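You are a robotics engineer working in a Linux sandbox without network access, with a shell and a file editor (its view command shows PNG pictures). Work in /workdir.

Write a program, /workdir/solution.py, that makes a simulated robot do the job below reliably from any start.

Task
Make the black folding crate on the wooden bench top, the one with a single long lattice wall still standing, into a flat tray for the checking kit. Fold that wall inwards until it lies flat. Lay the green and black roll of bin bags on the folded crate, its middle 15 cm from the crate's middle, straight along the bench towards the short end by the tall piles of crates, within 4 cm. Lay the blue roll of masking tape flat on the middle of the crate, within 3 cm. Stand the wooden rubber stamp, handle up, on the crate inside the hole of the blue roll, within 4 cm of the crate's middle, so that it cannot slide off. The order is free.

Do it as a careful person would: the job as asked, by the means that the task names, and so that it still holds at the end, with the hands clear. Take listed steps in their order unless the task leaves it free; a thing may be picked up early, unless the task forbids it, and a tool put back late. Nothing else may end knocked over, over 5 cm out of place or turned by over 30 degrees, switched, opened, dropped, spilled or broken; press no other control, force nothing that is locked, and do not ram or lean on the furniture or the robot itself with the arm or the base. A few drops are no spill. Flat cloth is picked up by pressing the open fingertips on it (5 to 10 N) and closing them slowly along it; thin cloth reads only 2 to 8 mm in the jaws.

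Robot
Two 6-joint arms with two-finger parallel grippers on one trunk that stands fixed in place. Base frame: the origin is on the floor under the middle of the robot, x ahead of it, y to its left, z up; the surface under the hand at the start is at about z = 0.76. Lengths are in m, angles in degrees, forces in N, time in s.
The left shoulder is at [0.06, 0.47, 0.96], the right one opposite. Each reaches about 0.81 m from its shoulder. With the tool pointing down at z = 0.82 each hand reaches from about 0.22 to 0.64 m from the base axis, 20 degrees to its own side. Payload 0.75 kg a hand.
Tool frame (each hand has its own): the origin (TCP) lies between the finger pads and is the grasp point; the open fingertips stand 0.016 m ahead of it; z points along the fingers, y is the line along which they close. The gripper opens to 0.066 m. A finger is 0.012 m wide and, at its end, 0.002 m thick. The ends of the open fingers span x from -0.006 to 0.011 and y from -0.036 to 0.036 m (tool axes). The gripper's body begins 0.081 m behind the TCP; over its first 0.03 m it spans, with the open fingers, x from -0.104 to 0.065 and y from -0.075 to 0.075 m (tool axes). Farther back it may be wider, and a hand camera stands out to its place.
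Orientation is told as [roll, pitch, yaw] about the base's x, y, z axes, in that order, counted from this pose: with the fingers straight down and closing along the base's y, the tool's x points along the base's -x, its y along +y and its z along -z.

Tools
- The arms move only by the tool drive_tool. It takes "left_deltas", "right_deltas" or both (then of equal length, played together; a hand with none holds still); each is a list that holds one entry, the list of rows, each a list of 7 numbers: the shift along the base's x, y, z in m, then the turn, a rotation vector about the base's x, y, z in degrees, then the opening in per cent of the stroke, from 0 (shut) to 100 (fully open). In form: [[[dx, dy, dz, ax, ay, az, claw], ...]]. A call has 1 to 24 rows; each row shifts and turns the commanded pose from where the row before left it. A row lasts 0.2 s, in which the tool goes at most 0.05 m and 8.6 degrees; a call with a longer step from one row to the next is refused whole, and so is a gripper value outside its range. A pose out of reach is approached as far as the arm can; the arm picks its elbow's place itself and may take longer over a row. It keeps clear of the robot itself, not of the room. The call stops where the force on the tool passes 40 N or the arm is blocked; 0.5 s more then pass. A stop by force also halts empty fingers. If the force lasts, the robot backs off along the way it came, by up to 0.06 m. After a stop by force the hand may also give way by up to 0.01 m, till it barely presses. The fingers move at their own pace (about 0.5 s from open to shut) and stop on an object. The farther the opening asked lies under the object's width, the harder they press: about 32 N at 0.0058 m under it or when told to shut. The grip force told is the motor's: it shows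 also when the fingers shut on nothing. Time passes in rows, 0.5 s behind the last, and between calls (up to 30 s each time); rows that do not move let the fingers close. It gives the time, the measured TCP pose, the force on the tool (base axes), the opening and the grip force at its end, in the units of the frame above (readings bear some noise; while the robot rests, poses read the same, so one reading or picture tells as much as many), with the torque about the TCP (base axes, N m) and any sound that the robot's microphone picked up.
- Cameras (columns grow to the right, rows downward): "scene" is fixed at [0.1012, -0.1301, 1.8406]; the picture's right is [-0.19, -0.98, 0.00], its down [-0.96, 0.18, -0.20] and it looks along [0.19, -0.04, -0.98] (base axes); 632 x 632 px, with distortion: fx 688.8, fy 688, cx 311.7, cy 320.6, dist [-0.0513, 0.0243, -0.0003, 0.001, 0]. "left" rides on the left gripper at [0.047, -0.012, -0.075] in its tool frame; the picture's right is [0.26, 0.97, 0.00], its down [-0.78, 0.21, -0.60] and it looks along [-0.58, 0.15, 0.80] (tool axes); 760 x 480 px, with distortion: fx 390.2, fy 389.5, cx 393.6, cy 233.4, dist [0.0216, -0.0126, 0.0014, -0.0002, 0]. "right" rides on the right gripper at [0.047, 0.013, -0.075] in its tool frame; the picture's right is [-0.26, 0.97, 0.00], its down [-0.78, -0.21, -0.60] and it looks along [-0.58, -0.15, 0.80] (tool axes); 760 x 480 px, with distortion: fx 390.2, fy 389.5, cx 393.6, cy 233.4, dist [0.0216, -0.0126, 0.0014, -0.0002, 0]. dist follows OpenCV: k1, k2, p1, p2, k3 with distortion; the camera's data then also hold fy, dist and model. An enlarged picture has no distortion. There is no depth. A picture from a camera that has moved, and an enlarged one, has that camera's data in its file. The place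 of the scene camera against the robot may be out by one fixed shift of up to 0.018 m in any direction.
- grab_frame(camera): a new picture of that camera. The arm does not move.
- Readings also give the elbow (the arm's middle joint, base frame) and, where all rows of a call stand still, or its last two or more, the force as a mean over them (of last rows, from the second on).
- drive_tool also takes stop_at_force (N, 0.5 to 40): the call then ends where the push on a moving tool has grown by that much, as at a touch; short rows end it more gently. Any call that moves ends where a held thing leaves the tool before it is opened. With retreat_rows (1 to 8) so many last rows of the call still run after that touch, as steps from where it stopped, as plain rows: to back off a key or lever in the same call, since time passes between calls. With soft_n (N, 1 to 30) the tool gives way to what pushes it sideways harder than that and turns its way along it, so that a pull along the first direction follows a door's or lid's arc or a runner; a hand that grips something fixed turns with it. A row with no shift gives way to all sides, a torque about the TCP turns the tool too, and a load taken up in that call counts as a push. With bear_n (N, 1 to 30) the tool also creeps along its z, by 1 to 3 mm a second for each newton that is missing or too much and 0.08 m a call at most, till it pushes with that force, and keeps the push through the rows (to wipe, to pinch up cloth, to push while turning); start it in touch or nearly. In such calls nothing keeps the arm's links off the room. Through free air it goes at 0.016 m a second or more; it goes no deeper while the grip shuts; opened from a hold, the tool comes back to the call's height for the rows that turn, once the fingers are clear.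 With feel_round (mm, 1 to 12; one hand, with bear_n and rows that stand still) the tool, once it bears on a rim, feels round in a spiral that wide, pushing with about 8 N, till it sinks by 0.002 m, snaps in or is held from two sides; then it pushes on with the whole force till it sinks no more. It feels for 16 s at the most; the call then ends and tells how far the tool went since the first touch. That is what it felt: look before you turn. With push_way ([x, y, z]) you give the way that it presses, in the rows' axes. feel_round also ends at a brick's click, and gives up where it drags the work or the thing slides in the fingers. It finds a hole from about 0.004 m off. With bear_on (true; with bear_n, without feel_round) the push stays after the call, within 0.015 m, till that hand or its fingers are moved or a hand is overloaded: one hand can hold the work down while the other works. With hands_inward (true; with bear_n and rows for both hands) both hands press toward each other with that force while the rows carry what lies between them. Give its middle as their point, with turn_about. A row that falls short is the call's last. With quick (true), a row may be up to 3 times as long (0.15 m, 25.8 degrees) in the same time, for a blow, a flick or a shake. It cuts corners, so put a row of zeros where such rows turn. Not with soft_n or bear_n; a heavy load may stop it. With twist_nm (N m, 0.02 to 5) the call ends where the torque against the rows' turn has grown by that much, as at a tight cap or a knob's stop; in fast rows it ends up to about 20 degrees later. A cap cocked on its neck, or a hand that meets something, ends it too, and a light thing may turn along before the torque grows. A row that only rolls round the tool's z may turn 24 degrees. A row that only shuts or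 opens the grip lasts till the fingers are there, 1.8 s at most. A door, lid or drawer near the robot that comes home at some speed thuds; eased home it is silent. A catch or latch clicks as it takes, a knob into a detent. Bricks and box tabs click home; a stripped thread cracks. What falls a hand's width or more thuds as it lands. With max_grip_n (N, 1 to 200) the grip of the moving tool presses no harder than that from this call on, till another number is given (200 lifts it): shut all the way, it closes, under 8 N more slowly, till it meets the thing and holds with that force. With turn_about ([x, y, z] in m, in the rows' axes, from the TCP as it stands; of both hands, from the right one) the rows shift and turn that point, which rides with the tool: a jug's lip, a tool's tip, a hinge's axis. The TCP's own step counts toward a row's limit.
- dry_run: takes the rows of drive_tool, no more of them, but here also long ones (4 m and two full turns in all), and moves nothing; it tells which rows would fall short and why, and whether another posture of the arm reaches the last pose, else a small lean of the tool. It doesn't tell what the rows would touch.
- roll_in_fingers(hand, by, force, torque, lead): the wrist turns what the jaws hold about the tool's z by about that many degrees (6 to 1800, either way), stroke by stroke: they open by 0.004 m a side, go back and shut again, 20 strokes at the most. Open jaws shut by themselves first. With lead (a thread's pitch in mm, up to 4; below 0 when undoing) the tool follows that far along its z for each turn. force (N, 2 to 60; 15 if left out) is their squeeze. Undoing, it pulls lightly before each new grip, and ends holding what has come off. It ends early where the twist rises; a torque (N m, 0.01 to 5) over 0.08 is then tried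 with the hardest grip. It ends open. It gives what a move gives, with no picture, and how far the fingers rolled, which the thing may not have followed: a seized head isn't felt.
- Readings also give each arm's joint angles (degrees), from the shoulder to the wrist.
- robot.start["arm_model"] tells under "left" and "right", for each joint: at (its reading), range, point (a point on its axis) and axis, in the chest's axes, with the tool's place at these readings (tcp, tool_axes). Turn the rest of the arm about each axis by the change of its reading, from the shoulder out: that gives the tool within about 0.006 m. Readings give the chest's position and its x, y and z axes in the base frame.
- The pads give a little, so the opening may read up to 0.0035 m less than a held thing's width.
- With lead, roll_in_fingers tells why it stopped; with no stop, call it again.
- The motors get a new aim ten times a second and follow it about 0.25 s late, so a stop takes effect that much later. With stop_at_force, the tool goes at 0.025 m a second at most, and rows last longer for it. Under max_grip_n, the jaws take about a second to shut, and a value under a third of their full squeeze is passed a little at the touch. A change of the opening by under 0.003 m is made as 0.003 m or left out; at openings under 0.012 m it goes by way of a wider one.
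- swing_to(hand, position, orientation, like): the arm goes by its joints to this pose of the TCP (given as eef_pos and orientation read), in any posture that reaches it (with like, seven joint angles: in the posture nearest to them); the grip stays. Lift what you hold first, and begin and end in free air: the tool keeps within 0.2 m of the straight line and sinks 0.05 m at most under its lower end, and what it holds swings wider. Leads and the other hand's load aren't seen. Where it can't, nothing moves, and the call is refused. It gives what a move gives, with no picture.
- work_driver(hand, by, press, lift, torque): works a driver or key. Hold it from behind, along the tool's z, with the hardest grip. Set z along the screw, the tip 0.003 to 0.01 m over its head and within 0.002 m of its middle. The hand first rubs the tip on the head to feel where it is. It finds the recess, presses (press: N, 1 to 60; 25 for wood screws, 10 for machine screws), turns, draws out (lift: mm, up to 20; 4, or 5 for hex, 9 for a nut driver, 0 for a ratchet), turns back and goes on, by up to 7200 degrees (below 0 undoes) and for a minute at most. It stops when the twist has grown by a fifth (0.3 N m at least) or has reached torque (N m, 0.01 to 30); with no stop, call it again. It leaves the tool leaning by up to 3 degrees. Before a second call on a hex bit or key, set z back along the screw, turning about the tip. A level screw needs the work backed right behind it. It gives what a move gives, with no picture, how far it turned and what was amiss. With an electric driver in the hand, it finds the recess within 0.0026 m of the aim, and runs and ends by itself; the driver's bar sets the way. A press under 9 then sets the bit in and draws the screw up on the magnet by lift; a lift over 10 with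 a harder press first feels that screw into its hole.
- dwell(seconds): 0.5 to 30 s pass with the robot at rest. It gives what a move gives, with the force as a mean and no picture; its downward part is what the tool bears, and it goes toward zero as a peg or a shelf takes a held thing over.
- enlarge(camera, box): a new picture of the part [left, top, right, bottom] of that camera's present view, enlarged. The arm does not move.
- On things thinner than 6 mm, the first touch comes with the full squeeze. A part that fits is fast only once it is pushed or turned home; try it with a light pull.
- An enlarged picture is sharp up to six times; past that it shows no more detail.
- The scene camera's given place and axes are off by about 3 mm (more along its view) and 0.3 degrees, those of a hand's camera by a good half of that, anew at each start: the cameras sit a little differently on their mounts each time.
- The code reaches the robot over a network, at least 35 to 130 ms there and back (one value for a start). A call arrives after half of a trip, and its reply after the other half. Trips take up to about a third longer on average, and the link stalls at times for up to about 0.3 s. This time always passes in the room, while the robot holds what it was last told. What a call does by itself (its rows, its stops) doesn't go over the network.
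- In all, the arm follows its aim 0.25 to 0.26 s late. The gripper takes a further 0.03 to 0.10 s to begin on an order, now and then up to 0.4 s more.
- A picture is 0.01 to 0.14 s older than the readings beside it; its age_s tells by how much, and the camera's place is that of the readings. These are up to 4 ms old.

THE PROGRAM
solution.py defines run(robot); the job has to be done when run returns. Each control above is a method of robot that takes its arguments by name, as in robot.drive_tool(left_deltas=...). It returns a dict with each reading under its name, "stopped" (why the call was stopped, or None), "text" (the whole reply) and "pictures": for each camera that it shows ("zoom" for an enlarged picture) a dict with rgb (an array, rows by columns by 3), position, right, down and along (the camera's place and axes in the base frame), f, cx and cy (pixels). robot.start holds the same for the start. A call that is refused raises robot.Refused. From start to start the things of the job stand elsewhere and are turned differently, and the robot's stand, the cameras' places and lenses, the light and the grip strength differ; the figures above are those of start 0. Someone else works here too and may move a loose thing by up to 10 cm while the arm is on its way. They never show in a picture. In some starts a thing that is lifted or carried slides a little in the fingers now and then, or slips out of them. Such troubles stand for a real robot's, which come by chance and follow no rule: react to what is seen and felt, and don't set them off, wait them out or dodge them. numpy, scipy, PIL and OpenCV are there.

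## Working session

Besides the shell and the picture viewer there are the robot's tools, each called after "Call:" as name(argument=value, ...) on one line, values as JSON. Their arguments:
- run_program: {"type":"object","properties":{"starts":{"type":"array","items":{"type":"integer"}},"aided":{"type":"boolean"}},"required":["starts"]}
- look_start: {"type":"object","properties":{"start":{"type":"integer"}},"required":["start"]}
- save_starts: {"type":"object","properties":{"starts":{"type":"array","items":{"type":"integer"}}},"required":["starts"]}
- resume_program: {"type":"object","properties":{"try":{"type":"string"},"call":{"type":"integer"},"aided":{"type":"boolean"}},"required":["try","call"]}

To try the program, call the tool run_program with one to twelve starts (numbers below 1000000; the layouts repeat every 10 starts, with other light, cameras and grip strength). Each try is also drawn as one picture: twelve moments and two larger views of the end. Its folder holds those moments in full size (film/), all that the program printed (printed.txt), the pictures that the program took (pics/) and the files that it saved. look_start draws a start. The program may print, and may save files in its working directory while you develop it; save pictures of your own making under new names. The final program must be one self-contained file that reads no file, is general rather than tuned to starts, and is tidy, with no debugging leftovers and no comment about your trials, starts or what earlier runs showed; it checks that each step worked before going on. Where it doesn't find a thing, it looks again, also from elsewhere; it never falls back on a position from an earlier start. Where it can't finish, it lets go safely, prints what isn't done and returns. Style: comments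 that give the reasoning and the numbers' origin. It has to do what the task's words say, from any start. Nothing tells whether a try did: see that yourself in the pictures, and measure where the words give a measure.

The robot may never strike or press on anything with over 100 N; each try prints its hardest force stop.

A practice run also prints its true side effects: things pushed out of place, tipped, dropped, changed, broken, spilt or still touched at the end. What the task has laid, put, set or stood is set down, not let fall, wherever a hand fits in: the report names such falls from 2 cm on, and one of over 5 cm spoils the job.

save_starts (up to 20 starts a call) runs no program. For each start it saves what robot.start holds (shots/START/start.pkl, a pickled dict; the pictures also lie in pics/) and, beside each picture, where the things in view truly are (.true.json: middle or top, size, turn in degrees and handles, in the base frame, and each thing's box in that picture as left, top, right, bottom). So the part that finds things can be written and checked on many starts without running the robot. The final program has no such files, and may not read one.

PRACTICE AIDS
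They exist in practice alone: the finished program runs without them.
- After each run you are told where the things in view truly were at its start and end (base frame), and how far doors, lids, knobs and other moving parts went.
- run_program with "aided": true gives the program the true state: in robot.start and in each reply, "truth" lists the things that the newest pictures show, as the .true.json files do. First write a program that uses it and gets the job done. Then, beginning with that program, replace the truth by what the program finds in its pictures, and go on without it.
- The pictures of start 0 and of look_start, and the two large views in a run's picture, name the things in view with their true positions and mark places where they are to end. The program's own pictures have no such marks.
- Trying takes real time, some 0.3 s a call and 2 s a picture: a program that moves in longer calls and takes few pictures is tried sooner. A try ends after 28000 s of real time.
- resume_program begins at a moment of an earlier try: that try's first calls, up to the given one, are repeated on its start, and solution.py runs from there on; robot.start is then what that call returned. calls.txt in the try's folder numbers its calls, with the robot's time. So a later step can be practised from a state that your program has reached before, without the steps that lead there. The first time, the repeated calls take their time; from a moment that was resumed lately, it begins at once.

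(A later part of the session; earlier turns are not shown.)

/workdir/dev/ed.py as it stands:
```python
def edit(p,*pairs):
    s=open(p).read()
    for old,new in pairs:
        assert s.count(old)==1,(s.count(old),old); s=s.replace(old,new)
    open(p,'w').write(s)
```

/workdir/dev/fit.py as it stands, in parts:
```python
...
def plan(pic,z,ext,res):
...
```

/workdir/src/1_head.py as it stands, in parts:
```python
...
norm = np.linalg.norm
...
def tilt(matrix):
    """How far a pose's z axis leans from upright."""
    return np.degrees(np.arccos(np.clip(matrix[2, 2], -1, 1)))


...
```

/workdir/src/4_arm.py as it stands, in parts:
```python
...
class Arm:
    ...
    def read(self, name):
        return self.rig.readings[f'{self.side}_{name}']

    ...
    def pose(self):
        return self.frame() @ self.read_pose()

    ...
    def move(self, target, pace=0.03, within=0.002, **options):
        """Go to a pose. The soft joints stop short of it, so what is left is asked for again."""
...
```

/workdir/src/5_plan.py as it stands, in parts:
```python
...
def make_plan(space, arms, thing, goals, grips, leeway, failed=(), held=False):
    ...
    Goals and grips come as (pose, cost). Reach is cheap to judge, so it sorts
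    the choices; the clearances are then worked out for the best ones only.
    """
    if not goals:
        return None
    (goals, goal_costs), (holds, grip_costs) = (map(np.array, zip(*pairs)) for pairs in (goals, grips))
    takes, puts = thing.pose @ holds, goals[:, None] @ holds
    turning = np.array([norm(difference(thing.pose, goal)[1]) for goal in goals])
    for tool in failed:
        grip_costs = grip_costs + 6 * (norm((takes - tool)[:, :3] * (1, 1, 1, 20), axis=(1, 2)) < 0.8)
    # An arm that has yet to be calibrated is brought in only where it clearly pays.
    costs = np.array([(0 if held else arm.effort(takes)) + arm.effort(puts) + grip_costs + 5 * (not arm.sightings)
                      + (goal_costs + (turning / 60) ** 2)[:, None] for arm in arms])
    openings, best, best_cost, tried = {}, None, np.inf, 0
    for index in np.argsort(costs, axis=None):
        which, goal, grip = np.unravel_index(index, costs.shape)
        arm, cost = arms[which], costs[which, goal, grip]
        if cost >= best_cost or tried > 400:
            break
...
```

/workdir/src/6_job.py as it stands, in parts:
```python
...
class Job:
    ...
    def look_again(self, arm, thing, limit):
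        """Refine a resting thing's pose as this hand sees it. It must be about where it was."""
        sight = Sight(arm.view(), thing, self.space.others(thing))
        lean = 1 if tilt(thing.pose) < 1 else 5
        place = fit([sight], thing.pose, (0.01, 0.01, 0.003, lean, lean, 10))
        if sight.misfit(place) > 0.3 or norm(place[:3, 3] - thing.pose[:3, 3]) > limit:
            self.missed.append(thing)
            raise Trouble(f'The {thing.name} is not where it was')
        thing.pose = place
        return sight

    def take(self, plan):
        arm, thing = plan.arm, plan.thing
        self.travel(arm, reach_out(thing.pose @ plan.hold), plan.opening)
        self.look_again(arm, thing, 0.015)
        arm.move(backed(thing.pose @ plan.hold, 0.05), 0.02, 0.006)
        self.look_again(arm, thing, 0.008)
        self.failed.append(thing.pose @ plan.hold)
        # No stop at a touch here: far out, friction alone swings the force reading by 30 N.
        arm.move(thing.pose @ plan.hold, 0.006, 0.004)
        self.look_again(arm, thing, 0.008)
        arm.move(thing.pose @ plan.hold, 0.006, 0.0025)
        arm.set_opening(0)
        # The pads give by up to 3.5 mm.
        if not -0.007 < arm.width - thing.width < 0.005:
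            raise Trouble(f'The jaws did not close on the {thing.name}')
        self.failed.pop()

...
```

```bash
cd /workdir && cat src/1_head.py src/4_arm.py
```

```text
"""Fold the crate's standing wall and lay the checking kit on the folded crate.

All planning is done in the crate's frame: origin on the bench under the
crate's middle, x across the bench away from the robot, y along the bench to
the robot's left, z up. Lengths are in m, angles in degrees, forces in N.

The slots in the crate's long walls serve as a ruler: they place the scene
camera against the crate, and they show how far each hand truly is from its
readings. The three things are found by fitting their shapes to their colours.
The program then looks, moves one thing and looks again until all is in place,
so a thing that was moved or has slipped is simply taken once more.
"""
import contextlib
import itertools

import cv2
import numpy as np
from scipy.optimize import least_squares
from scipy.spatial import cKDTree
from scipy.spatial.transform import Rotation


class Trouble(Exception):
    """A step did not go as planned; a new look decides how to go on."""


# ---------------------------------------------------------------- geometry

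X, Y, Z = np.eye(3)
inv = np.linalg.inv
norm = np.linalg.norm


def turn(vector):
    """The rotation matrix of a rotation vector in degrees."""
    return Rotation.from_rotvec(vector, degrees=True).as_matrix()


def pose(position=(0, 0, 0), rotation=np.eye(3)):
    matrix = np.eye(4)
    matrix[:3, :3], matrix[:3, 3] = rotation, position
    return matrix


def apply(matrix, points):
    return points @ matrix[:3, :3].T + matrix[:3, 3]


def about(pivot, rotation, shift=(0, 0, 0)):
    """The motion that turns about a point and then shifts."""
    return pose(pivot - rotation @ pivot + shift, rotation)


def shifted(matrix, shift):
    return pose(shift) @ matrix


def difference(start, end):
    """Shift and rotation vector that lead from one pose to another."""
    rotation = Rotation.from_matrix(end[:3, :3] @ start[:3, :3].T)
    return end[:3, 3] - start[:3, 3], rotation.as_rotvec(degrees=True)


def between(start, end, share):
    shift, rotation = difference(start, end)
    return about(start[:3, 3], turn(share * rotation), share * shift) @ start


def sweep(start, end, step):
    """Poses from one to another, at most `step` m apart, with 500 degrees counting as a metre."""
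    shift, rotation = difference(start, end)
    count = int((norm(shift) + norm(rotation) / 500) / step) + 3
    return [between(start, end, share) for share in np.linspace(0, 1, count)]


def path_through(corners):
    return [place for first, second in zip(corners, corners[1:]) for place in sweep(first, second, 0.03)]


def tilt(matrix):
    """How far a pose's z axis leans from upright."""
    return np.degrees(np.arccos(np.clip(matrix[2, 2], -1, 1)))


def grid(*axes):
    return np.array(list(itertools.product(*axes)), float)


def spaced(low, high, step):
    """Values from low to high, both included, at most a step apart."""
    return np.linspace(low, high, int(np.ceil(abs(high - low) / step - 1e-9)) + 1)


# ---------------------------------------------------------------- the arms

DOWN = np.diag([-1.0, 1.0, -1.0])       # tool axes with the fingers straight down
STROKE = 0.066
TIP = 0.016                 # from the grasp point to the fingertips
# A finger is a wedge. Cross-sections: z, from x, to x, thickness.
FINGER = np.array([(TIP, -0.004, 0.009, 0.002), (-0.05, -0.026, 0.031, 0.024),
                   (-0.081, -0.02, 0.02, 0.024)])
# The fingers' rail, the two camera brackets and the wrist, in tool axes.
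HAND_BODY = np.vstack([grid(*(spaced(*span, 0.02) for span in box)) for box in (
    ((-0.04, 0.03), (-0.075, 0.075), (-0.11, -0.081)),
    ((-0.104, -0.04), (-0.025, 0.025), (-0.14, -0.081)),
    ((0.03, 0.065), (-0.025, 0.025), (-0.11, -0.066)),
    ((-0.04, 0.04), (-0.04, 0.04), (-0.23, -0.11)))])
UPPER_ARM, FOREARM, WRIST_TO_TOOL = 0.306, 0.3, 0.2
# Nearer to full stretch (0.606) joint friction alone reads over 30 N.
WRIST_REACH = 0.57
# The arms stand on a plate, from which the robot keeps its hands: up to this x and z.
OWN_PLATE = 0.185, 0.835


def hand_axes(heading, lean=0):
    """Fingers down, closing across `heading`, their tips leaning towards it."""
    return turn(heading * Z) @ turn(-lean * Y) @ DOWN


def backed(tool, distance):
    """A tool pose drawn back along the fingers."""
    return tool @ pose(-distance * Z)


def finger_points(width, side, pad=0.0):
    """Points on one finger's edges and faces, in tool axes."""
    z = spaced(-0.081, TIP, 0.006)
    low, high, thickness = (np.interp(z, FINGER[::-1, 0], FINGER[::-1, k]) for k in (1, 2, 3))
    return np.vstack([np.column_stack([x, side * (width / 2 + y), z + pad])
                      for x in (low - pad, (low + high) / 2, high + pad)
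                      for y in (0 * z - pad, thickness + pad)])


def hand_points(width):
    return np.vstack([finger_points(width, -1), finger_points(width, 1), HAND_BODY])


class Rig:
    """The robot, its latest readings, and the crate's pose as the scene camera has it."""

    def __init__(self, robot):
        self.robot, self.readings, self.crate = robot, robot.start, NOMINAL_CRATE


class Arm:
    """One arm, driven in the crate's frame."""

    def __init__(self, rig, side):
        self.rig, self.side = rig, side
        self.model = rig.robot.start['arm_model'][side]
        self.chest = np.array(rig.robot.start['chest position'])
        self.shoulder = self.chest + self.model['point'][1]
        self.mount = inv(self.read_pose()) @ View(rig.robot.start['pictures'][side]).pose
        self.opening = STROKE
        # Six joint offsets (degrees), then the scene camera's shift (m).
        self.errors = np.zeros(9)
        self.sightings = []
        # Parked beside its shoulder, the arm hides nothing from the scene camera.
        outwards = np.sign(self.shoulder[1])
        self.parking = pose(self.shoulder + (0.2, 0.1 * outwards, 0.12), DOWN)

    def read(self, name):
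        return self.rig.readings[f'{self.side}_{name}']

    def read_pose(self):
        rotation = Rotation.from_euler('xyz', self.read('orientation'), degrees=True)
        return pose(self.read('eef_pos'), rotation.as_matrix() @ DOWN)

    def chain(self, joints):
        """The hand's motion from the model's posture to these joint angles."""
        motion = np.eye(4)
        for point, axis, angle in zip(self.model['point'], self.model['axis'], joints - self.model['at']):
            motion = motion @ about(self.chest + point, turn(angle * np.array(axis)))
        return motion

    def correction(self, joints, errors):
        """The motion from a pose as read to the true one, at these joint angles."""
        # The readings list a seventh joint, the third, which these arms lack.
        return shifted(self.chain(joints + np.insert(errors[:6], 2, 0)) @ inv(self.chain(joints)), errors[6:])

    def frame(self, joints=None):
        """From the base frame as read to the crate's frame, in the present or a given posture."""
        return inv(self.rig.crate) @ self.correction(self.joints if joints is None else joints, self.errors)

    def posture(self, target):
        """The joint angles, near the present ones, that bring the hand to a pose."""
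        tool = inv(self.chain(self.joints)) @ self.read_pose()

        def miss(change):
            joints = self.joints + change
            shift, rotation = difference(self.frame(joints) @ self.chain(joints) @ tool, target)
            return np.concatenate([shift, rotation / 500, change / 20000])
        # First steps of 20 degrees keep the search from flipping the wrist over.
        return self.joints + least_squares(miss, np.zeros(7), x_scale=20, xtol=0.02).x

    @property
    def joints(self):
        return np.array(self.read('joint angles'))

    @property
    def pose(self):
        return self.frame() @ self.read_pose()

    @property
    def width(self):
        return self.read('gripper_width')

    def view(self):
        """A picture of the hand's camera, with the fingers marked in it."""
        view = View(self.rig.robot.grab_frame(camera=self.side)['pictures'][self.side])
        view.pose = self.frame() @ view.pose
        for side in (-1, 1):
            view.cover(apply(self.pose, finger_points(self.width, side, pad=0.003)))
        return view

    def outlines(self):
        """Points whose hulls enclose the hand and the forearm, which is 0.1 m thick at most."""
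        joints = backed(self.pose, WRIST_TO_TOOL)[:3, 3], apply(self.frame(), np.array(self.read('elbow')))
        return (apply(self.pose, 1.2 * hand_points(self.width)),
                np.vstack([joint + grid(*[(-0.05, 0.05)] * 3) for joint in joints]))

    def solve_errors(self):
        """Fit the errors to all sightings of slots; gives each sighting's misfit (m)."""
        def misses(errors):
            return [on_plane(inv(crate) @ self.correction(joints, errors) @ camera, rays, SLOT_HEIGHT) - slots
                    for crate, joints, camera, rays, slots in self.sightings]

        # The joints are out by some 2 degrees, the scene camera by up to 18 mm.
        # A sighting's slots err together, so it counts as six of 1 mm.
        spread = np.array([2.0] * 6 + [0.012] * 3)
        self.errors = least_squares(lambda errors: np.concatenate(
            [miss.ravel() * np.sqrt(6 / len(miss)) / 0.001 for miss in misses(errors)] + [errors / spread]),
            np.zeros(9), x_scale=spread).x
        return np.array([norm(miss, axis=1).mean() for miss in misses(self.errors)])

    def sight_slots(self, slots):
        """Learn from the slots in the hand's camera where the hand truly is. Gives the view."""
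        view = self.view()
        camera = inv(self.frame()) @ view.pose
        turns = spaced(-6, 6, 2)
        rays, slots = register(view, slots, self.pose[:3, 3], 0.035, spaced(-0.018, 0.018, 0.009), turns, turns)
        if len(rays) >= 30:
            self.sightings.append((self.rig.crate, self.joints, camera, rays, slots))
            # A sighting that locked on one slot off cannot agree with the others.
            while self.sightings and (misfits := self.solve_errors()).max() > 0.002:
                del self.sightings[misfits.argmax()]
        view.pose = self.frame() @ camera
        return view

    def stretch(self, tools):
        """From the shoulder to the wrist for these tool poses, in the base frame."""
        tools = self.rig.crate @ tools
        return tools[..., :3, 3] - self.errors[6:] - WRIST_TO_TOOL * tools[..., :3, 2] - self.shoulder

    def effort(self, tools, reach=WRIST_REACH, spare=0):
        """A cost for holding each of these tool poses; infinite where the arm cannot.

        The limits leave the joints a margin, of which `spare` degrees may be used.
        """
        wrist, axes = self.stretch(tools), (self.rig.crate @ tools)[..., :3, :3]
        length = norm(wrist, axis=-1)
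        outwards = wrist * (1, 1, 0) / norm(wrist[..., :2], axis=-1, keepdims=True)
        # With the elbow up, the forearm slopes down from the line to the wrist.
        slope = np.arcsin(wrist[..., 2] / length) - np.arccos(np.clip(
            (length ** 2 + FOREARM ** 2 - UPPER_ARM ** 2) / (2 * length * FOREARM), -1, 1))
        forearm = outwards * np.cos(slope)[..., None] + Z * np.sin(slope)[..., None]
        bend = np.degrees(np.arccos(np.clip((forearm * axes[..., 2]).sum(axis=-1), -1, 1)))
        lean = np.degrees(np.arccos(np.clip(-axes[..., 2, 2], -1, 1)))
        twist = np.degrees(np.arctan2((axes[..., 1] * outwards).sum(axis=-1),
                                      (axes[..., 1] * np.cross(Z, outwards)).sum(axis=-1)))
        # The wrist bends to 126 degrees, loses a freedom when straight, and rolls to 175.
        able = ((length < reach) & (norm(wrist[..., :2], axis=-1) > 0.15) & (lean < 62 + spare)
                & (bend > 22 - spare) & (bend < 118 + spare) & (abs(twist) < 125 + 4 * spare))
        for corner in grid((-0.104, 0.065), (-0.025, 0.025), [-0.081], [1]):
            x, _, z, _ = np.moveaxis(self.rig.crate @ tools @ corner, -1, 0)
            able &= (x > OWN_PLATE[0]) | (z > OWN_PLATE[1])
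        cost = (np.maximum(length - 0.5, 0) / 0.03) ** 2 + (lean / 35) ** 2 + (twist / 70) ** 2
        return np.where(able, cost, np.inf)

    def can_follow(self, corners, reach=WRIST_REACH + 0.025):
        """Whether the joints allow the straight moves from each of these poses to the next."""
        return np.isfinite(self.effort(np.array(path_through(corners)), reach, spare=7)).all()

    def swing(self, target):
        """Go to a pose by the joints: the elbow up, the wrist bent down and untwisted."""
        target = shifted(self.rig.crate @ target, -self.errors[6:])
        orientation = Rotation.from_matrix(target[:3, :3] @ DOWN).as_euler('xyz', degrees=True)
        self.rig.readings = self.rig.robot.swing_to(hand=self.side, position=target[:3, 3].tolist(),
                                                    orientation=orientation.tolist(), like=[0, 0, 0, 90, 0, 90, 0])

    def drive(self, steps, **options):
        """Play steps (shift and turn, in the crate's axes). Gives why it stopped early, if it did."""
        to_base = self.frame()[:3, :3].T
        if 'turn_about' in options:
            options['turn_about'] = (to_base @ (options['turn_about'] - self.pose[:3, 3])).tolist()
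        rows = [[*map(float, to_base @ shift), *map(float, to_base @ rotation), 100 * self.opening / STROKE]
                for shift, rotation in steps]
        for first in range(0, len(rows), 24):
            options[f'{self.side}_deltas'] = [rows[first:first + 24]]
            self.rig.readings = self.rig.robot.drive_tool(**options)
            if self.rig.readings['stopped']:
                break
        return self.rig.readings['stopped']

    def step_to(self, target, pace, **options):
        """One straight move at `pace` m a row, with 250 degrees counting as a metre."""
        # What counts is the hand's error at the target. Its present one, up to
        # 5 degrees, would turn a step of half a metre some 4 cm off its aim.
        shift, rotation = difference(self.pose, self.frame() @ inv(self.frame(self.posture(target))) @ target)
        count = int(max(norm(shift), norm(rotation) / 250) / pace) + 1
        return self.drive([(shift / count, rotation / count)] * count, **options)

    def move(self, target, pace=0.03, within=0.002, **options):
        """Go to a pose. The soft joints stop short of it, so what is left is asked for again."""
        stops = 0
        for tries in range(7):
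            shift, rotation = difference(self.pose, target)
            miss = max(norm(shift), norm(rotation) / 500)
            if miss < within or tries == 6:
                break
            stopped = self.step_to(target, pace, **options)
            # Friction that changes sides can pass for a touch, but only once.
            stops += bool(stopped)
            if stopped and (stops > 1 or 'stop_at_force' not in options or self.lost_grip()):
                raise Trouble(f'The {self.side} hand {stopped}')
        if miss > within + 0.006:
            raise Trouble(f'The {self.side} hand stays {miss:.3f} m from its aim')

    def set_opening(self, opening):
        self.opening = float(opening)
        self.drive([(0 * Z, 0 * Z)])

    def lost_grip(self):
        """Whether the jaws are shut on nothing; the thinnest thing gripped is 16 mm."""
        return self.opening == 0 and self.width < 0.008
```

```bash
cd /workdir && cat src/2_crate.py src/3_things.py; cat dev/build.sh; cat dev/ed.py
```

```text
# --------------------------------------------------------------- the crate

# The crate is a 0.6 x 0.4 m Euro crate; the finer sizes were measured on it.
# Its long walls do not meet when they lie flat: a gap runs between them, down
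# to the crate's floor, and that is where the stamp comes to stand.
WALL_TOP = 0.042            # upper face of a long wall that lies flat
GAP_FLOOR = 0.008
GAP_HALF_WIDTH = 0.035
HINGE = np.array([-0.177, 0, 0.026])    # of the standing wall, the near one
WALL_LENGTH = 0.142         # from the hinge to the free edge
WALL_THICKNESS = 0.016
NOMINAL_CRATE = pose((0.42, -0.1, 0.76))    # middle of the search on the bench

# Solid boxes, each as its lowest and its highest corner.
FOLDED_CRATE = np.array([
    [(-1, -1, -0.1), (1, 1, 0)],                                # the bench
    [(-0.2, -0.3, 0), (0.2, 0.3, GAP_FLOOR)],
    [(GAP_HALF_WIDTH, -0.3, 0), (0.2, 0.3, WALL_TOP)],          # long walls
    [(-0.2, -0.3, 0), (-GAP_HALF_WIDTH, 0.3, WALL_TOP)],
    [(-0.2, 0.115, 0), (0.2, 0.3, 0.026)],                      # end walls
    [(-0.2, -0.3, 0), (0.2, -0.115, 0.026)]])
STANDING_WALL = np.array([[(-0.2, -0.3, 0), (HINGE[0], 0.3, HINGE[2] + WALL_LENGTH)]])
# Crates of packaging stand right behind the far rim, higher on the left.
NEIGHBOURS = np.array([[(0.22, -1, 0), (1, 1, 0.2)], [(0.22, 0, 0), (1, 1, 0.32)]])

# Each long wall has four fields of 7 x 4 slots, 6 x 15 mm, in a recessed sheet.
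SLOT_HEIGHT = 0.030
FAR_SLOTS = np.array([(0.1162 + 0.0211 * (row - 1.5), field + 0.011 * column, SLOT_HEIGHT)
                      for field in (-0.2193, -0.0731, 0.0731, 0.2193)
                      for column in range(-3, 4) for row in range(4)])
NEAR_SLOTS = FAR_SLOTS * (-1, 1, 1)


def clearance(points, boxes):
    """Each point's distance from the nearest box, negative inside."""
    beyond = np.maximum(boxes[:, 0] - points[:, None], points[:, None] - boxes[:, 1])
    return (norm(np.maximum(beyond, 0), axis=2) + np.minimum(beyond.max(axis=2), 0)).min(axis=1)


class View:
    """A picture freed of distortion, with its camera's pose."""

    def __init__(self, picture):
        self.lens = np.array([[picture['f'], 0, picture['cx']],
                              [0, picture.get('fy', picture['f']), picture['cy']], [0, 0, 1]])
        self.rgb = np.ascontiguousarray(picture['rgb'], np.uint8)
        if picture.get('dist') is not None:
            self.rgb = cv2.undistort(self.rgb, self.lens, np.array(picture['dist'], float))
        axes = np.column_stack([picture[key] for key in ('right', 'down', 'along')])
        self.pose = pose(picture['position'], Rotation.from_matrix(axes).as_matrix())
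        self.covered = np.zeros(self.rgb.shape[:2], np.uint8)   # by the robot itself

    def project(self, points):
        """Pixels of points, and their depths."""
        local = apply(inv(self.pose), points) @ self.lens.T
        return local[:, :2] / np.maximum(local[:, 2:], 0.005), local[:, 2]

    def rays(self, pixels):
        """Directions of pixels in the camera's own axes."""
        return np.column_stack([pixels, np.ones(len(pixels))]) @ inv(self.lens).T

    def lookup(self, image, pixels, outside):
        """An image's values at pixels, with a stand-in beyond its border."""
        column, row = np.round(pixels).astype(int).T
        inside = (column >= 0) & (column < image.shape[1]) & (row >= 0) & (row < image.shape[0])
        values = np.full((len(pixels),) + image.shape[2:], outside, image.dtype)
        values[inside] = image[row[inside], column[inside]]
        return values

    def cover(self, points):
        """Note that a convex part of the robot hides what lies behind it."""
        hull = cv2.convexHull(self.project(points)[0].astype(np.int32))
        cv2.fillConvexPoly(self.covered, hull, 1)


def on_plane(camera, rays, height):
    """Where a camera's rays meet a level plane."""
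    rays = rays @ camera[:3, :3].T
    return camera[:3, 3] + rays * ((height - camera[2, 3]) / rays[:, 2:])


def find_slots(view, margin):
    """Rays to slot-shaped dark spots on and around the crate, and their weights."""
    corner = np.array([-0.2 - margin, -0.3 - margin, SLOT_HEIGHT])
    size = tuple(int(-2000 * value) for value in corner[1::-1])
    # A plan view at 1 mm a pixel, rows along x: there all slots look alike.
    to_picture = view.lens @ inv(view.pose)[:3] @ np.column_stack(
        [(0, 0.001, 0, 0), (0.001, 0, 0, 0), (*corner, 1)])
    flags = cv2.INTER_LINEAR | cv2.WARP_INVERSE_MAP
    # Logarithms make the contrast the same in light and in shadow.
    plan = cv2.warpPerspective(np.log(view.rgb.mean(axis=2, dtype=np.float32) + 8),
                               to_picture, size, flags=flags)
    seen = cv2.warpPerspective(1 - view.covered, to_picture, size, flags=flags)
    slot, end = cv2.blur(plan, (3, 11)), cv2.blur(plan, (5, 3))
    # A slot is darker than all four bars round it, half a pitch away.
    bars = [(np.roll(image, step, axis) + np.roll(image, step + 1, axis)) / 2
            for image, axis, steps in ((slot, 1, (5, -6)), (end, 0, (10, -11))) for step in steps]
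    contrast = cv2.GaussianBlur(np.min(bars, axis=0) - slot, (0, 0), 1)
    contrast *= cv2.erode(seen, np.ones((23, 13), np.uint8))
    peak = (contrast == cv2.dilate(contrast, np.ones((15, 7), np.uint8))) & (contrast > 0.1)
    spots = corner + 0.001 * np.column_stack([*np.nonzero(peak), np.zeros(peak.sum())])
    rays = apply(inv(view.pose), spots)
    best = [k for k in np.argsort(-contrast[peak]) if rays[k, 2] > 0][:300]
    return rays[best], np.minimum(contrast[peak][best] / 0.4, 1)


def register(view, slots, pivot, reach, lifts, yaws, leans=(0,)):
    """Correct a view's pose so that the slots in it fall on the crate's slots.

    The camera may be out by `reach` sideways, and by the given lifts and
    turns about `pivot`. Gives the rays that matched and their slots.
    """
    rays, weights = find_slots(view, reach)
    if len(rays) < 10:
        return rays[:0], slots[:0]
    # The lattice repeats itself, so a local fit could lock on one slot off.
    # Instead every spot votes for the shifts that would put it on some slot.
    cell = 0.0015
    half = int(reach / cell) + 2
    pair_weights = np.repeat(weights, len(slots))
    guesses = []
    for *rotation, lift in itertools.product(leans, leans, yaws, lifts):
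        spots = on_plane(about(pivot, turn(rotation), lift * Z) @ view.pose, rays, SLOT_HEIGHT)
        row, column = (np.clip((slots[:, k] - spots[:, k, None]).ravel() / cell + half + 0.5,
                               0, 2 * half).astype(int) for k in (0, 1))
        votes = np.bincount(row * (2 * half + 1) + column, pair_weights, (2 * half + 1) ** 2)
        votes = votes.reshape(2 * half + 1, -1)[1:-1, 1:-1].astype(np.float32)
        _, count, _, (column, row) = cv2.minMaxLoc(cv2.GaussianBlur(votes, (3, 5), 1, sigmaY=1.4))
        guesses.append((count, (row + 1 - half) * cell, (column + 1 - half) * cell, lift, *rotation))

    def camera(change):
        return about(pivot, turn(change[3:]), change[:3]) @ view.pose

    def spots_at(change):
        return on_plane(camera(change), rays, SLOT_HEIGHT)

    # What is not searched for is held nearly fixed.
    spread = np.array([reach, reach, max(lifts), max(leans), max(leans), max(yaws)]) + 1e-5
    tree = cKDTree(slots)
    results = []
    for _, *change in sorted(guesses, reverse=True)[:10]:
        for _ in range(3):
            distance, nearest = tree.query(spots_at(change))
            near = distance < 0.004
            change = least_squares(
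                lambda x: np.append((spots_at(x) - slots[nearest])[near] / 0.001, x / spread),
                change, loss='soft_l1', x_scale=spread).x
        distance, nearest = tree.query(spots_at(change))
        near = distance < 0.0025
        score = weights @ np.exp(-(distance / 0.002) ** 2)
        results.append((score, camera(change), rays[near], slots[nearest[near]]))
    _, view.pose, rays, slots = max(results, key=lambda result: result[0])
    return rays, slots


# -------------------------------------------------------------- the things

SPACING = 0.002             # between the surface points of a thing's model


def lathe(profile):
    """Points and normals of a (radius, z) outline spun round z, solid on its left."""
    points, normals = [], []
    for start, end in zip(np.array(profile[:-1]), np.array(profile[1:])):
        along = (end - start) / norm(end - start)
        for distance in spaced(0, norm(end - start), SPACING):
            radius, z = start + distance * along
            angles = np.linspace(0, 2 * np.pi, int(2 * np.pi * radius / SPACING) + 1, endpoint=False)
            outwards = np.outer(np.cos(angles), X) + np.outer(np.sin(angles), Y)
            points.append(radius * outwards + z * Z)
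            normals.append(along[1] * outwards - along[0] * Z)
    return np.vstack(points), np.vstack(normals)


def block(low, high):
    """Points and normals of a box's six faces."""
    points, normals = [], []
    for axis, (side, corner) in itertools.product(range(3), ((-1, low), (1, high))):
        face = grid(*([corner[k]] if k == axis else spaced(low[k], high[k], SPACING) for k in range(3)))
        points.append(face)
        normals.append(np.tile(side * np.eye(3)[axis], (len(face), 1)))
    return np.vstack(points), np.vstack(normals)


class Thing:
    """A loose thing: its shape about its own middle, and its pose as last seen.

    Each kind tells its `tint` (how strongly a pixel has its colour), the
    `headings` in which it looks different when upright, the `falls` that it
    may have taken, and its `grips`: tool poses in its own frame, with a cost.
    """

    def __init__(self, points, normals, coloured):
        self.points, self.normals, self.coloured = points, normals, coloured
        self.tree = cKDTree(points)
        self.pose = None

    def resting_at(self, x, y, rotation):
        """Its pose when it is lowered onto the crate there, turned like this."""
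        points = self.points @ rotation.T + (x, y, 0)
        low, high = FOLDED_CRATE[:, 0], FOLDED_CRATE[:, 1]
        over = ((points[:, None, :2] >= low[:, :2]) & (points[:, None, :2] <= high[:, :2])).all(axis=2)
        return pose((x, y, ((over * high[:, 2]).max(axis=1) - points[:, 2]).max()), rotation)

    def topples(self, place):
        """Whether its middle lies beyond all the points at which it rests on the crate."""
        points = apply(place, self.points)
        feet = (points - place[:3, 3])[clearance(points, FOLDED_CRATE) < 0.002, :2]
        return not ((feet < 0).any(axis=0) & (feet > 0).any(axis=0)).all()

    def clearance(self, points, place):
        """The points' distances from it in this pose, negative inside, 0.05 at most."""
        points = apply(inv(place), points)
        distance, nearest = self.tree.query(points, distance_upper_bound=0.05)
        nearest = nearest.clip(max=len(self.points) - 1)
        depth = np.einsum('ij,ij->i', self.points[nearest] - points, self.normals[nearest])
        return np.where(depth > 0.8 * distance, -distance, distance.clip(max=0.05))


class Tape(Thing):
    """A ring round z: blue paper on a cardboard core."""
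    name = 'masking tape'
    OUTER, CORE, HOLE, HALF_HEIGHT = 0.056, 0.0405, 0.038, 0.0125
    width = OUTER - HOLE
    headings = [0]
    falls = [turn(heading * Z) @ turn(lean * Y) for lean in (25, 70) for heading in range(0, 360, 90)]

    def __init__(self):
        low, high = -self.HALF_HEIGHT, self.HALF_HEIGHT
        paper = lathe([(self.CORE, low), (self.OUTER, low), (self.OUTER, high), (self.CORE, high)])
        core = lathe([(self.HOLE, high), (self.HOLE, low)])
        points, normals = (np.vstack(parts) for parts in zip(paper, core))
        super().__init__(points, normals, np.arange(len(points)) < len(paper[0]))

    @staticmethod
    def tint(red, green, blue):
        return np.minimum(blue - red, 2 * (blue - green)) / (blue + 40)

    def grips(self):
        """It is wider than the jaws: take its wall, the fingertips 5 mm short of its underside."""
        for heading, lean, side in grid(range(0, 360, 15), range(-42, 43, 7), (-1, 1)):
            axes = hand_axes(heading, lean)
            height = 0.005 - self.HALF_HEIGHT + 0.007 * abs(axes[2, 0]) - TIP * axes[2, 2]
            yield pose(side * (self.OUTER + self.HOLE) / 2 * axes[:, 1] + height * Z, axes), 0


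class Stamp(Thing):
    """A block, long along y, with a pear-shaped handle along z."""
    name = 'rubber stamp'
    KNOB = 0.019 * Z        # the handle's widest part
    width = 0.032
    headings = range(0, 180, 45)
    EDGEWISE = 108          # its lean when it lies on an end of the block and on the knob
    falls = [turn(heading * Z) @ turn(fall) for fall in (45 * Y, 90 * Y, EDGEWISE * X)
             for heading in range(0, 360, 45)]

    def __init__(self):
        base = block((-0.0155, -0.031, -0.039), (0.0155, 0.031, -0.022))
        handle = lathe([(0.006, -0.022), (0.008, -0.004), (0.0115, 0.006), (0.0155, 0.014),
                        (0.016, 0.022), (0.0142, 0.032), (0.0075, 0.039), (0, 0.039)])
        points, normals = (np.vstack(parts) for parts in zip(base, handle))
        super().__init__(points, normals, points[:, 2] > -0.035)    # the rubber is dark

    @staticmethod
    def tint(red, green, blue):
        return np.min([red - blue, 3 * (red - green), 3 * (green - blue)], axis=0) / (red + 30)

    def grips(self):
        """By the knob. A fallen stamp is taken from its side, and with just the fingertips.

        Of one that lies edgewise in the gap, only an end of the block stands out.
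        """
        for heading, lean, short in grid(range(0, 360, 15), range(-132, 133, 12), (0, 0.008)):
            yield backed(pose(self.KNOB, hand_axes(heading, lean)), short), short / 0.004
        for end, heading, lean in grid((-1, 1), (-90, 90), range(-24, 25, 12)):
            yield pose((0, 0.024 * end, -0.03), turn(-90 * end * X) @ hand_axes(heading, lean)), 2


class Bags(Thing):
    """A roll along x with flat ends, green but for a black printed panel on top."""
    name = 'roll of bin bags'
    width = 0.05
    headings = range(0, 360, 45)
    falls = [turn(heading * Z) @ turn(roll * X) for roll in (60, -60, 180) for heading in range(0, 360, 45)]

    def __init__(self):
        x, angle = grid(spaced(-0.095, 0.095, SPACING), np.linspace(0, 2 * np.pi, 80, endpoint=False)).T
        wide = np.interp(abs(x), (0.067, 0.08), (0.025, 0.0265))
        high = np.interp(abs(x), (0.067, 0.08), (0.0265, 0.001))
        points = np.column_stack([x, wide * np.cos(angle), high * np.sin(angle)])
        normals = np.column_stack([0 * x, high * np.cos(angle), wide * np.sin(angle)])
        super().__init__(points, normals / norm(normals, axis=1, keepdims=True),
                         (points[:, 2] < 0) | (points[:, 1] > 0.0105))

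    @staticmethod
    def tint(red, green, blue):
        return (green - np.maximum(red, blue)) / (green + 30)

    def grips(self):
        """Across its middle, where it balances, or a little beside that.

        One that has rolled is taken aslant, and with just the fingertips.
        """
        for roll, heading, lean, x, short in grid(
                range(0, 360, 15), (0, 180), range(-40, 41, 10), (0, -0.02, 0.02), (0, 0.009)):
            tool = pose(x * X, turn(roll * X) @ hand_axes(heading, lean))
            yield backed(tool, short), abs(x) / 0.01 + short / 0.003


def edge_field(mask):
    """For each pixel: the distance out of a mask (negative inside) and the way out."""
    mask = mask.astype(np.uint8)
    distance = cv2.distanceTransform(1 - mask, cv2.DIST_L2, 5) - cv2.distanceTransform(mask, cv2.DIST_L2, 5)
    distance = np.clip(distance - 0.5 * np.sign(distance), -999, 999)
    slope = np.dstack(np.gradient(cv2.GaussianBlur(distance, (0, 0), 1))[::-1])
    return np.dstack([distance, slope / (norm(slope, axis=2, keepdims=True) + 1e-6)])


class Sight:
    """What one view shows of one thing: where its colour surely is, and surely is not."""

    def __init__(self, view, thing, others=()):
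        self.view, self.thing = view, thing
        rgb = cv2.GaussianBlur(view.rgb, (0, 0), 0.7).astype(np.float32)
        # Most of any view is the grey-black crate, which gives the colour cast.
        rgb /= np.clip(np.median((rgb[::4, ::4] + 5) / (rgb[::4, ::4, 1:2] + 5), axis=(0, 1)), 0.9, 1.1)
        tint = thing.tint(*np.moveaxis(rgb, 2, 0))
        foreign = np.zeros_like(view.covered)
        for other in others:
            pixels, depth = view.project(apply(other.pose, other.points))
            size = max(2, round(0.002 * view.lens[0, 0] / max(np.median(depth), 0.05)))
            for pixel in pixels[(depth > 0.02) & (abs(pixels).max(axis=1) < 2000)].astype(int).tolist():
                cv2.circle(foreign, pixel, size, 1, -1)
        # The things' tints are 0.35 to 0.5 and the crate's is under 0.1. What
        # lies between, glare and the stamp's white label say nothing either way.
        # The fingers catch a faint glow of the thing between them.
        colour = (tint > 0.27) & ((view.covered == 0) | (rgb.max(axis=2) > 75))
        self.absent = (tint < 0.14) & (rgb.min(axis=2) < 150) & (view.covered == 0) & (foreign == 0)
        if isinstance(thing, Stamp):
            # The tape's core and the bench round the crate are brown as well.
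            crate = np.zeros_like(foreign)
            corners = view.project(grid((-0.2, 0.2), spaced(-0.3, 0.3, 0.02), [WALL_TOP]))[0]
            cv2.fillConvexPoly(crate, cv2.convexHull(corners.astype(np.int32)), 1)
            colour &= (foreign == 0) & ((crate > 0) | (rgb[..., 0] > 130))
            # A fallen stamp's dark red rubber may hide its wood.
            self.absent &= rgb[..., 0] < 1.7 * rgb[..., 1] + 10
        self.colour = cv2.morphologyEx(colour.astype(np.uint8), cv2.MORPH_OPEN, np.ones((3, 3), np.uint8))
        self.way_in = edge_field(~self.absent)
        self.way_out = edge_field(self.colour)
        edge = self.colour > cv2.erode(self.colour, np.ones((3, 3), np.uint8))
        self.edge = np.argwhere(edge)[:, ::-1].astype(float)

    def patches(self):
        """Area, x and y of the patches of colour over the crate, the largest first."""
        view, found = self.view, []
        count, labels = cv2.connectedComponents(cv2.dilate(self.colour, np.ones((9, 9), np.uint8)))
        for label in range(1, count):
            pixels = np.argwhere((labels == label) & (self.colour > 0))[:, ::-1]
            spot = on_plane(view.pose, view.rays([pixels.mean(axis=0)]), WALL_TOP + 0.02)[0]
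            area = len(pixels) * (norm(spot - view.pose[:3, 3]) / view.lens[0, 0]) ** 2
            if abs(spot[0]) < 0.25 and abs(spot[1]) < 0.38 and area > 0.012 ** 2:
                found.append((area, *spot[:2]))
        return sorted(found, reverse=True)

    def shown(self, place):
        """The points of the thing's colour that face the camera and that the crate leaves free."""
        points = apply(place, self.thing.points[self.thing.coloured])
        eye = self.view.pose[:3, 3] - points
        facing = np.einsum('ij,ij->i', self.thing.normals[self.thing.coloured] @ place[:3, :3].T, eye) > 0
        # A ray from down in the gap has to pass between the long walls.
        rise = np.clip((WALL_TOP - 0.003 - points[:, 2]) / eye[:, 2], 0, None)
        walled = (rise > 0) & (abs(points[:, 0]) < 0.1) & (abs(points[:, 0] + rise * eye[:, 0]) > GAP_HALF_WIDTH)
        return points[facing & ~walled]

    def pulls(self, place, reach):
        """How the picture disagrees with a pose: points, directions and distances to go.

        Model points where the colour is absent are drawn in; the colour's edge
        within `reach`, where the model leaves it bare, draws the nearest point out.
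        """
        view = self.view
        points = self.shown(place)
        pixels, depth = view.project(points)
        field = view.lookup(self.way_in, pixels, np.nan)
        inside = ~np.isnan(field[:, 0]) & (depth > 0.02)
        if inside.sum() < 10:
            return np.zeros((0, 3)), np.zeros((0, 3)), np.zeros(0)
        points, pixels, field = points[inside], pixels[inside], field[inside]
        metres = depth[inside] / view.lens[0, 0]
        stray = np.flatnonzero(field[:, 0] > 0)
        edge = self.edge[::max(1, round(0.5 * SPACING / np.median(metres)))]
        gap, nearest = cKDTree(pixels).query(edge, k=4)
        outwards = view.lookup(self.way_out, edge, 0)[:, 1:]
        short = np.einsum('ikj,ij->ik', edge[:, None] - pixels[nearest], outwards).min(axis=1)
        nearest, gap = nearest[:, 0], gap[:, 0]
        far = gap * metres[nearest] > 1.5 * SPACING
        outwards[far] = (edge - pixels[nearest])[far] / gap[far, None]
        short[far] = gap[far]
        bare = (short > 0) & (gap * metres[nearest] < reach)
        index = np.append(stray, nearest[bare])
        way = np.vstack([-field[stray, 1:], outwards[bare]])
        # A step in the picture is a step across the ray in space.
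        way = np.column_stack([way, -np.einsum('ij,ij->i', way, view.rays(pixels[index])[:, :2])])
        return points[index], way @ view.pose[:3, :3].T, np.append(field[stray, 0], short[bare]) * metres[index]

    def misfit(self, place):
        """Share of the model on absent colour plus share of the colour near it left bare."""
        view = self.view
        pixels, depth = view.project(self.shown(place))
        present, absent = (view.lookup(image, pixels, 0) > 0 for image in (self.colour, self.absent))
        if present.sum() < 30:
            return 1.0
        metres = depth / view.lens[0, 0]
        stray = (view.lookup(self.way_in, pixels, 0)[:, 0] * metres)[absent] > 0.001
        gap, nearest = cKDTree(pixels).query(np.argwhere(self.colour[::2, ::2])[:, ::-1] * 2)
        gap *= metres[nearest]
        return min(1.0, stray.sum() / (present | absent).sum() + np.mean(gap[gap < 0.02] > SPACING))


def support_pulls(thing, place):
    """Pulls that lift a thing out of the crate and draw its nearest points onto it."""
    points = apply(place, thing.points[::3])
    gap = clearance(points, FOLDED_CRATE)
    near = np.argsort(gap)[:max(12, (gap < 0.001).sum())]
    points, gap = points[near], gap[near]
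    way = np.column_stack([clearance(points + 1e-4 * axis, FOLDED_CRATE) - gap for axis in np.eye(3)]) / 1e-4
    return points, way, -gap


def fit(sights, place, spread, axes=np.eye(3), resting=True):
    """Refine a thing's pose from a guess that is good to `spread`.

    That is three shifts (m) and three turns (degrees) in `axes`. Pulls much
    longer than a shrinking scale count less and less, so shadows and specks
    of a like colour do not drag the fit.
    """
    guess = place
    both = np.kron(np.eye(2), axes)
    stiffness = both * np.append(spread[:3], np.radians(spread[3:])) ** -2.0 @ both.T
    for scale in np.geomspace(0.01, 0.0015, 25):
        points, ways, lengths = map(np.concatenate, zip(*(sight.pulls(place, 5 * scale) for sight in sights)))
        # Neighbouring pulls err alike, so each counts as if good to 4 mm only.
        weights = 0.004 ** -2 / (1 + (lengths / scale) ** 2)
        if resting:
            support = support_pulls(sights[0].thing, place)
            points, ways, lengths = map(np.concatenate, zip((points, ways, lengths), support))
            weights = np.append(weights, np.full(len(support[2]), 0.0007 ** -2 / len(support[2])))
        rows = np.hstack([ways, np.cross(points - place[:3, 3], ways)])
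        damping = np.diag(np.repeat([0.5 * scale, 15 * scale], 3) ** -2.0)
        shift, rotation = difference(place, guess)
        step = np.linalg.solve(rows.T * weights @ rows + stiffness + damping,
                               rows.T @ (weights * lengths) + stiffness @ np.append(shift, np.radians(rotation)))
        place = about(place[:3, 3], turn(np.degrees(step[3:])), step[:3]) @ place
    return place


def locate(thing, views, others):
    """Search views for a thing anywhere on or beside the crate: its misfit and pose."""
    sights = [Sight(view, thing, others) for view in views]
    sights = [sight for sight in sights if sight.patches()]
    if not sights:
        return 1.0, None

    def guesses(rotations):
        for (_, *spot), rotation in itertools.product(sights[0].patches()[:2], rotations):
            upper = (thing.normals @ rotation[2] > 0) & thing.coloured
            x, y = spot - rotation[:2] @ thing.points[upper].mean(axis=0)
            place, centred = thing.resting_at(x, y, rotation), thing.resting_at(0, y, rotation)
            yield place
            # From above, a thing in the gap looks much like one on the wall beside it.
            if abs(x) < GAP_HALF_WIDTH and centred[2, 3] < place[2, 3] - 0.005:
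                yield centred

    def best_of(starts, lean):
        places = [fit(sights, start, (0.05, 0.05, 0.05, lean, lean, 60)) for start in starts]
        misfits = [np.mean([sight.misfit(place) for sight in sights])
                   + 0.1 * (tilt(place) < 1 and thing.topples(place)) for place in places]
        return min(misfits), places[np.argmin(misfits)]

    # A small tilt hardly shows. So a thing counts as upright unless a tilted
    # or fallen pose explains the pictures clearly better.
    misfit, place = best_of(guesses([turn(heading * Z) for heading in thing.headings]), 0.01)
    if misfit > 0.04:
        fallen = best_of([place, *guesses(thing.falls)], 60)
        if fallen[0] < 0.7 * misfit - 0.02:
            return fallen
    return misfit, place


#!/bin/sh
cd /workdir; cat src/[0-9]_*.py > solution.py
[ "$1" = clean ] || cat dev/hook.py >> solution.py
python3 -m py_compile solution.py
def edit(p,*pairs):
    s=open(p).read()
    for old,new in pairs:
        assert s.count(old)==1,(s.count(old),old); s=s.replace(old,new)
    open(p,'w').write(s)
```

```bash
cd /workdir && python3 - <<'EOF'
exec(open('dev/ed.py').read())
edit('src/6_job.py',
("lean = 1 if tilt(thing.pose) < 1 else 5", "lean = 1 if tilt(thing.pose) < 1 else 2"),
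("""        self.failed.append(thing.pose @ plan.hold)
        # No stop at a touch here: far out, friction alone swings the force reading by 30 N.
        arm.move(thing.pose @ plan.hold, 0.006, 0.004)
        self.look_again(arm, thing, 0.008)
        arm.move(thing.pose @ plan.hold, 0.006, 0.0025)
""", """        grasp = thing.pose @ plan.hold
        self.failed.append(grasp)
        # No stop at a touch here: far out, friction alone swings the force reading by 30 N.
        arm.move(grasp, 0.006, 0.004)
        # From this close a picture tells where the thing is, but hardly how it is turned.
        self.look_again(arm, thing, 0.008)
        arm.move(pose((thing.pose @ plan.hold)[:3, 3], grasp[:3, :3]), 0.006, 0.0025)
"""))
edit('src/5_plan.py',
("""    for tool in failed:
        grip_costs = grip_costs + 6 * (norm((takes - tool)[:, :3] * (1, 1, 1, 20), axis=(1, 2)) < 0.8)
""", """    # A grip much like one that has failed is dear, and ruled out after three failures.
    failures = sum(norm((takes - tool)[:, :3] * (1, 1, 1, 20), axis=(1, 2)) < 0.8 for tool in failed)
    grip_costs = grip_costs + np.where(failures < 3, 6 * failures, np.inf)
"""))
EOF
sh dev/build.sh; cat dev/hook.py | head -120; cat dev/sum.py
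```

```text
# ======================= DEV HOOK
import pickle, time, traceback, functools
np.set_printoptions(precision=1,suppress=True,linewidth=200)
_run=run; G={'n':0,'truth':{},'c0':None}
def log(*a): open('log.txt','a').write(' '.join(map(str,a))+'\n')
def mm(T): return '(%s|%s)'%(' '.join('%.0f'%v for v in T[:3,3]*1000),' '.join('%.0f'%v for v in Rotation.from_matrix(T[:3,:3]).as_rotvec(degrees=True)))
def tr(name):
    t=G['truth'].get(name); c=G['truth'].get('folding crate')
    if not t or not c: return ''
    p=turn(-(c['yaw']+90)*Z)@(np.array(t['centre'])-[*c['centre'][:2],0.76])
    return 'true(%s|yaw %d tilt %d)%s'%(' '.join('%.0f'%v for v in p*1000),t['yaw'],t['tilt'],'' if t['n']==G['n'] else '*')
class Proxy:
    def __init__(s,r): s._r=r; s.start=r.start; s.Refused=r.Refused; s._see(r.start); s._fill()
    def _fill(s):
        s.start=dict(s.start); p=s.start['pictures']=dict(s.start.get('pictures') or {})
        for c in('scene','left','right'):
            if c not in p: p[c]=s._r.grab_frame(camera=c)['pictures'][c]
    def _see(s,r):
        for t in r.get('truth') or []:
            nm=t['name']
            if nm=='side flap': nm+='N' if t['axis'][1]<0 else 'F'
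            G['truth'][nm]=dict(t,n=G['n'])
    def __getattr__(s,name):
        f=getattr(s._r,name)
        def g(**k):
            r=f(**k); G['n']+=1
            if name in('grab_frame','enlarge'):
                s._see(r); j=G['job']
                pickle.dump(dict(pic=list(r['pictures'].values())[0],truth=r.get('truth'),st={k:v for k,v in j.rig.readings.items() if k!='pictures'},crate=j.rig.crate,errors=[a.errors for a in j.arms],things=[t.pose for t in j.space.things]),open('p%03d.pkl'%G['n'],'wb'))
            elif name=='swing_to': log('  #%d SWING'%G['n'],r['stopped'],r[k['hand']+'_joint angles'],r[k['hand']+'_eef_pos'])
            else:
                h='right' if 'right_deltas' in k else 'left'
                heard=[l for l in r['text'].split('\n') if 'heard' in l]
                if r['stopped'] or heard: log('    #%d'%G['n'],'STOP',r['stopped'],heard)
                open('moves.txt','a').write('#%d %s n%d %s %s %s F%s w%s\n'%(G['n'],h[0],len(k[h+'_deltas'][0]),{a:b for a,b in k.items() if 'deltas' not in a and a!='turn_about'} or '',np.sum(k[h+'_deltas'][0],0)[:3]*1000,np.array(r[h+'_eef_pos'])*1000,r[h+'_wrist_force'],r[h+'_gripper_width']))
            return r
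        return g
def hook(cls,name,after):
    f=getattr(cls,name) if cls else globals()[name]
    @functools.wraps(f)
    def g(*a,**k):
        t0=time.process_time()
        try: r=f(*a,**k)
        except Trouble as e:
            if not getattr(e,'seen',0): log('  #%d TROUBLE in'%G['n'],name,e); e.seen=1
            raise
        if after: after(r,time.process_time()-t0,*a,**k)
        return r
    setattr(cls,name,g) if cls else globals().__setitem__(name,g)
def _survey(r,t,j):
    c=G['truth'].get('folding crate'); G['c0']=G['c0'] or c
    log('#%d t=%.0f survey cpu %.0f crate'%(G['n'],j.rig.readings['time_s'],t),mm(j.rig.crate),'wall_up',j.space.wall_up,'moved',c and (np.array(c['centre'])-G['c0']['centre'])*1000,G['truth'].get('side flapN',{}).get('now'))
    for th in j.space.things: log('   ',th.name,None if th.pose is None else mm(th.pose),'%.2f'%G.get(th.name,-1),tr(th.name),'OK' if j.in_place(th) else '')
hook(Job,'survey',_survey)
hook(None,'locate',lambda r,t,th,*a:G.__setitem__(th.name,r[0]))
hook(Arm,'sight_slots',lambda r,t,a,s:log('  #%d slots'%G['n'],mm(a.pose @ pose(rotation=DOWN)),[len(x[3]) for x in a.sightings],a.solve_errors()*1000 if a.sightings else '',a.errors[:6],a.errors[6:]*1000))
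hook(None,'make_plan',lambda p,t,sp,arms,th,*a,**k:log('  plan cpu %.1f'%t,th.name,p and (p.arm.side,'take',mm(th.pose@p.hold@pose(rotation=DOWN)),'d %.3f'%norm(p.arm.stretch(th.pose@p.hold)),'goal',mm(p.goal),'put',mm(p.goal@p.hold@pose(rotation=DOWN)),'open %.0f %.0f'%(p.opening*1000,p.release*1000),[mm(r) for r in p.route])))
def _fit(r,t,sights,place,spread,*a,**k):
    if spread[0]<0.05 and not (a and spread[4]>1): log('    #%d %s'%(G['n'],'hand' if a else 'ABOVE' if k else 'rest'),mm(r),'%.2f'%sights[0].misfit(r),tr(sights[0].thing.name))
hook(None,'fit',_fit)
for n in('fold','take','carry','set_down','calibrate','next_plan','back_off'): hook(Job,n,lambda r,t,*a,n=n:log('  #%d %s done'%(G['n'],n)) if n in('fold','take','set_down','back_off') else None)
_init=Job.__init__
def _i(s,r): _init(s,r); G['job']=s
Job.__init__=_i
SAB=None
def _sab():
    """drop a held thing at a chosen place: SAB = {key: [(thing index, x, y, z or None, rotvec), ...]}"""
    _carry=Job.carry
    def carry(j,plan):
        todo=G.get('sab')
        if todo and plan.thing is j.space.things[todo[0][0]]:
            _,x,y,z,r=todo.pop(0); arm,th=plan.arm,plan.thing
            j.look_again(arm,th,0.03); hold=inv(th.pose)@arm.pose; p=th.pose.copy(); p[2,3]=z
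            arm.move(p@hold,0.012,0.008); p=pose((x,y,z),turn(r)@p[:3,:3]); arm.move(p@hold,0.012,0.004)
            arm.set_opening(min(th.width+0.024,STROKE)); log('  SABOTAGE',th.name,x,y,z,r); raise Trouble('sabotage')
        return _carry(j,plan)
    Job.carry=carry
_sab()
LEFT=False
_np=Job.next_plan
def _next(j):
    if LEFT and j.in_place(j.stamp) and not G.get('leftdone'):
        p=make_plan(j.space,j.arms[1:],j.tape,j.spots_aside(j.tape),list(j.tape.grips()),0)
        if p and p.arm.sightings: G['leftdone']=1
        if p: return p
    return _np(j)
Job.next_plan=_next
def run(robot):
    if SAB:
        c=[t for t in robot.start['truth'] if t['name']=='folding crate'][0]['centre']
        cs=[(.432,-.145),(.424,-.164),(.393,-.181),(.44,-.152),(.44,-.139),(.385,-.1),(.397,-.167),(.426,-.127),(.429,-.148),(.439,-.153)]
        G['sab']=list(SAB.get(int(np.argmin(norm(np.array(cs)-c[:2],axis=1))),[]))
    try: _run(Proxy(robot))
    except Exception: log(traceback.format_exc()); raise
_st=Arm.step_to
def _step(a,target,pace,**k):
    d=difference(a.pose,target)[0]; r=_st(a,target,pace,**k); m=difference(target,a.pose)
    open('steps.txt','a').write('%d %s %.0f %.0f %.1f %.1f %.1f %.1f\n'%(G['n'],a.side[0],norm(d)*1000,target[2,3]*1000,*(m[0]*1000),norm(m[1])))
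    return r
Arm.step_to=_step
import sys,glob,re
for d in sorted(glob.glob('runs/%s_*'%sys.argv[1])):
    print('==',d)
    try: ls=open(d+'/log.txt').read().split('\n')
    except: continue
    last=max([i for i,l in enumerate(ls) if 'survey cpu' in l] or [0])
    for i,l in enumerate(ls):
        if 'TROUBLE' in l or 'STOP' in l or 'Error' in l or 'open 0 ' in l or l.endswith('None') and 'plan' in l: print('  ',l.strip()[:int(sys.argv[2]) if len(sys.argv)>2 else 130])
    print('  ',ls[last][:120]); print('    ',' ; '.join(re.sub(r'\|[-0-9 ]*\)',')',l.strip().split(' ',1)[1] if l.strip() else '') for l in ls[last+1:last+4]))
```

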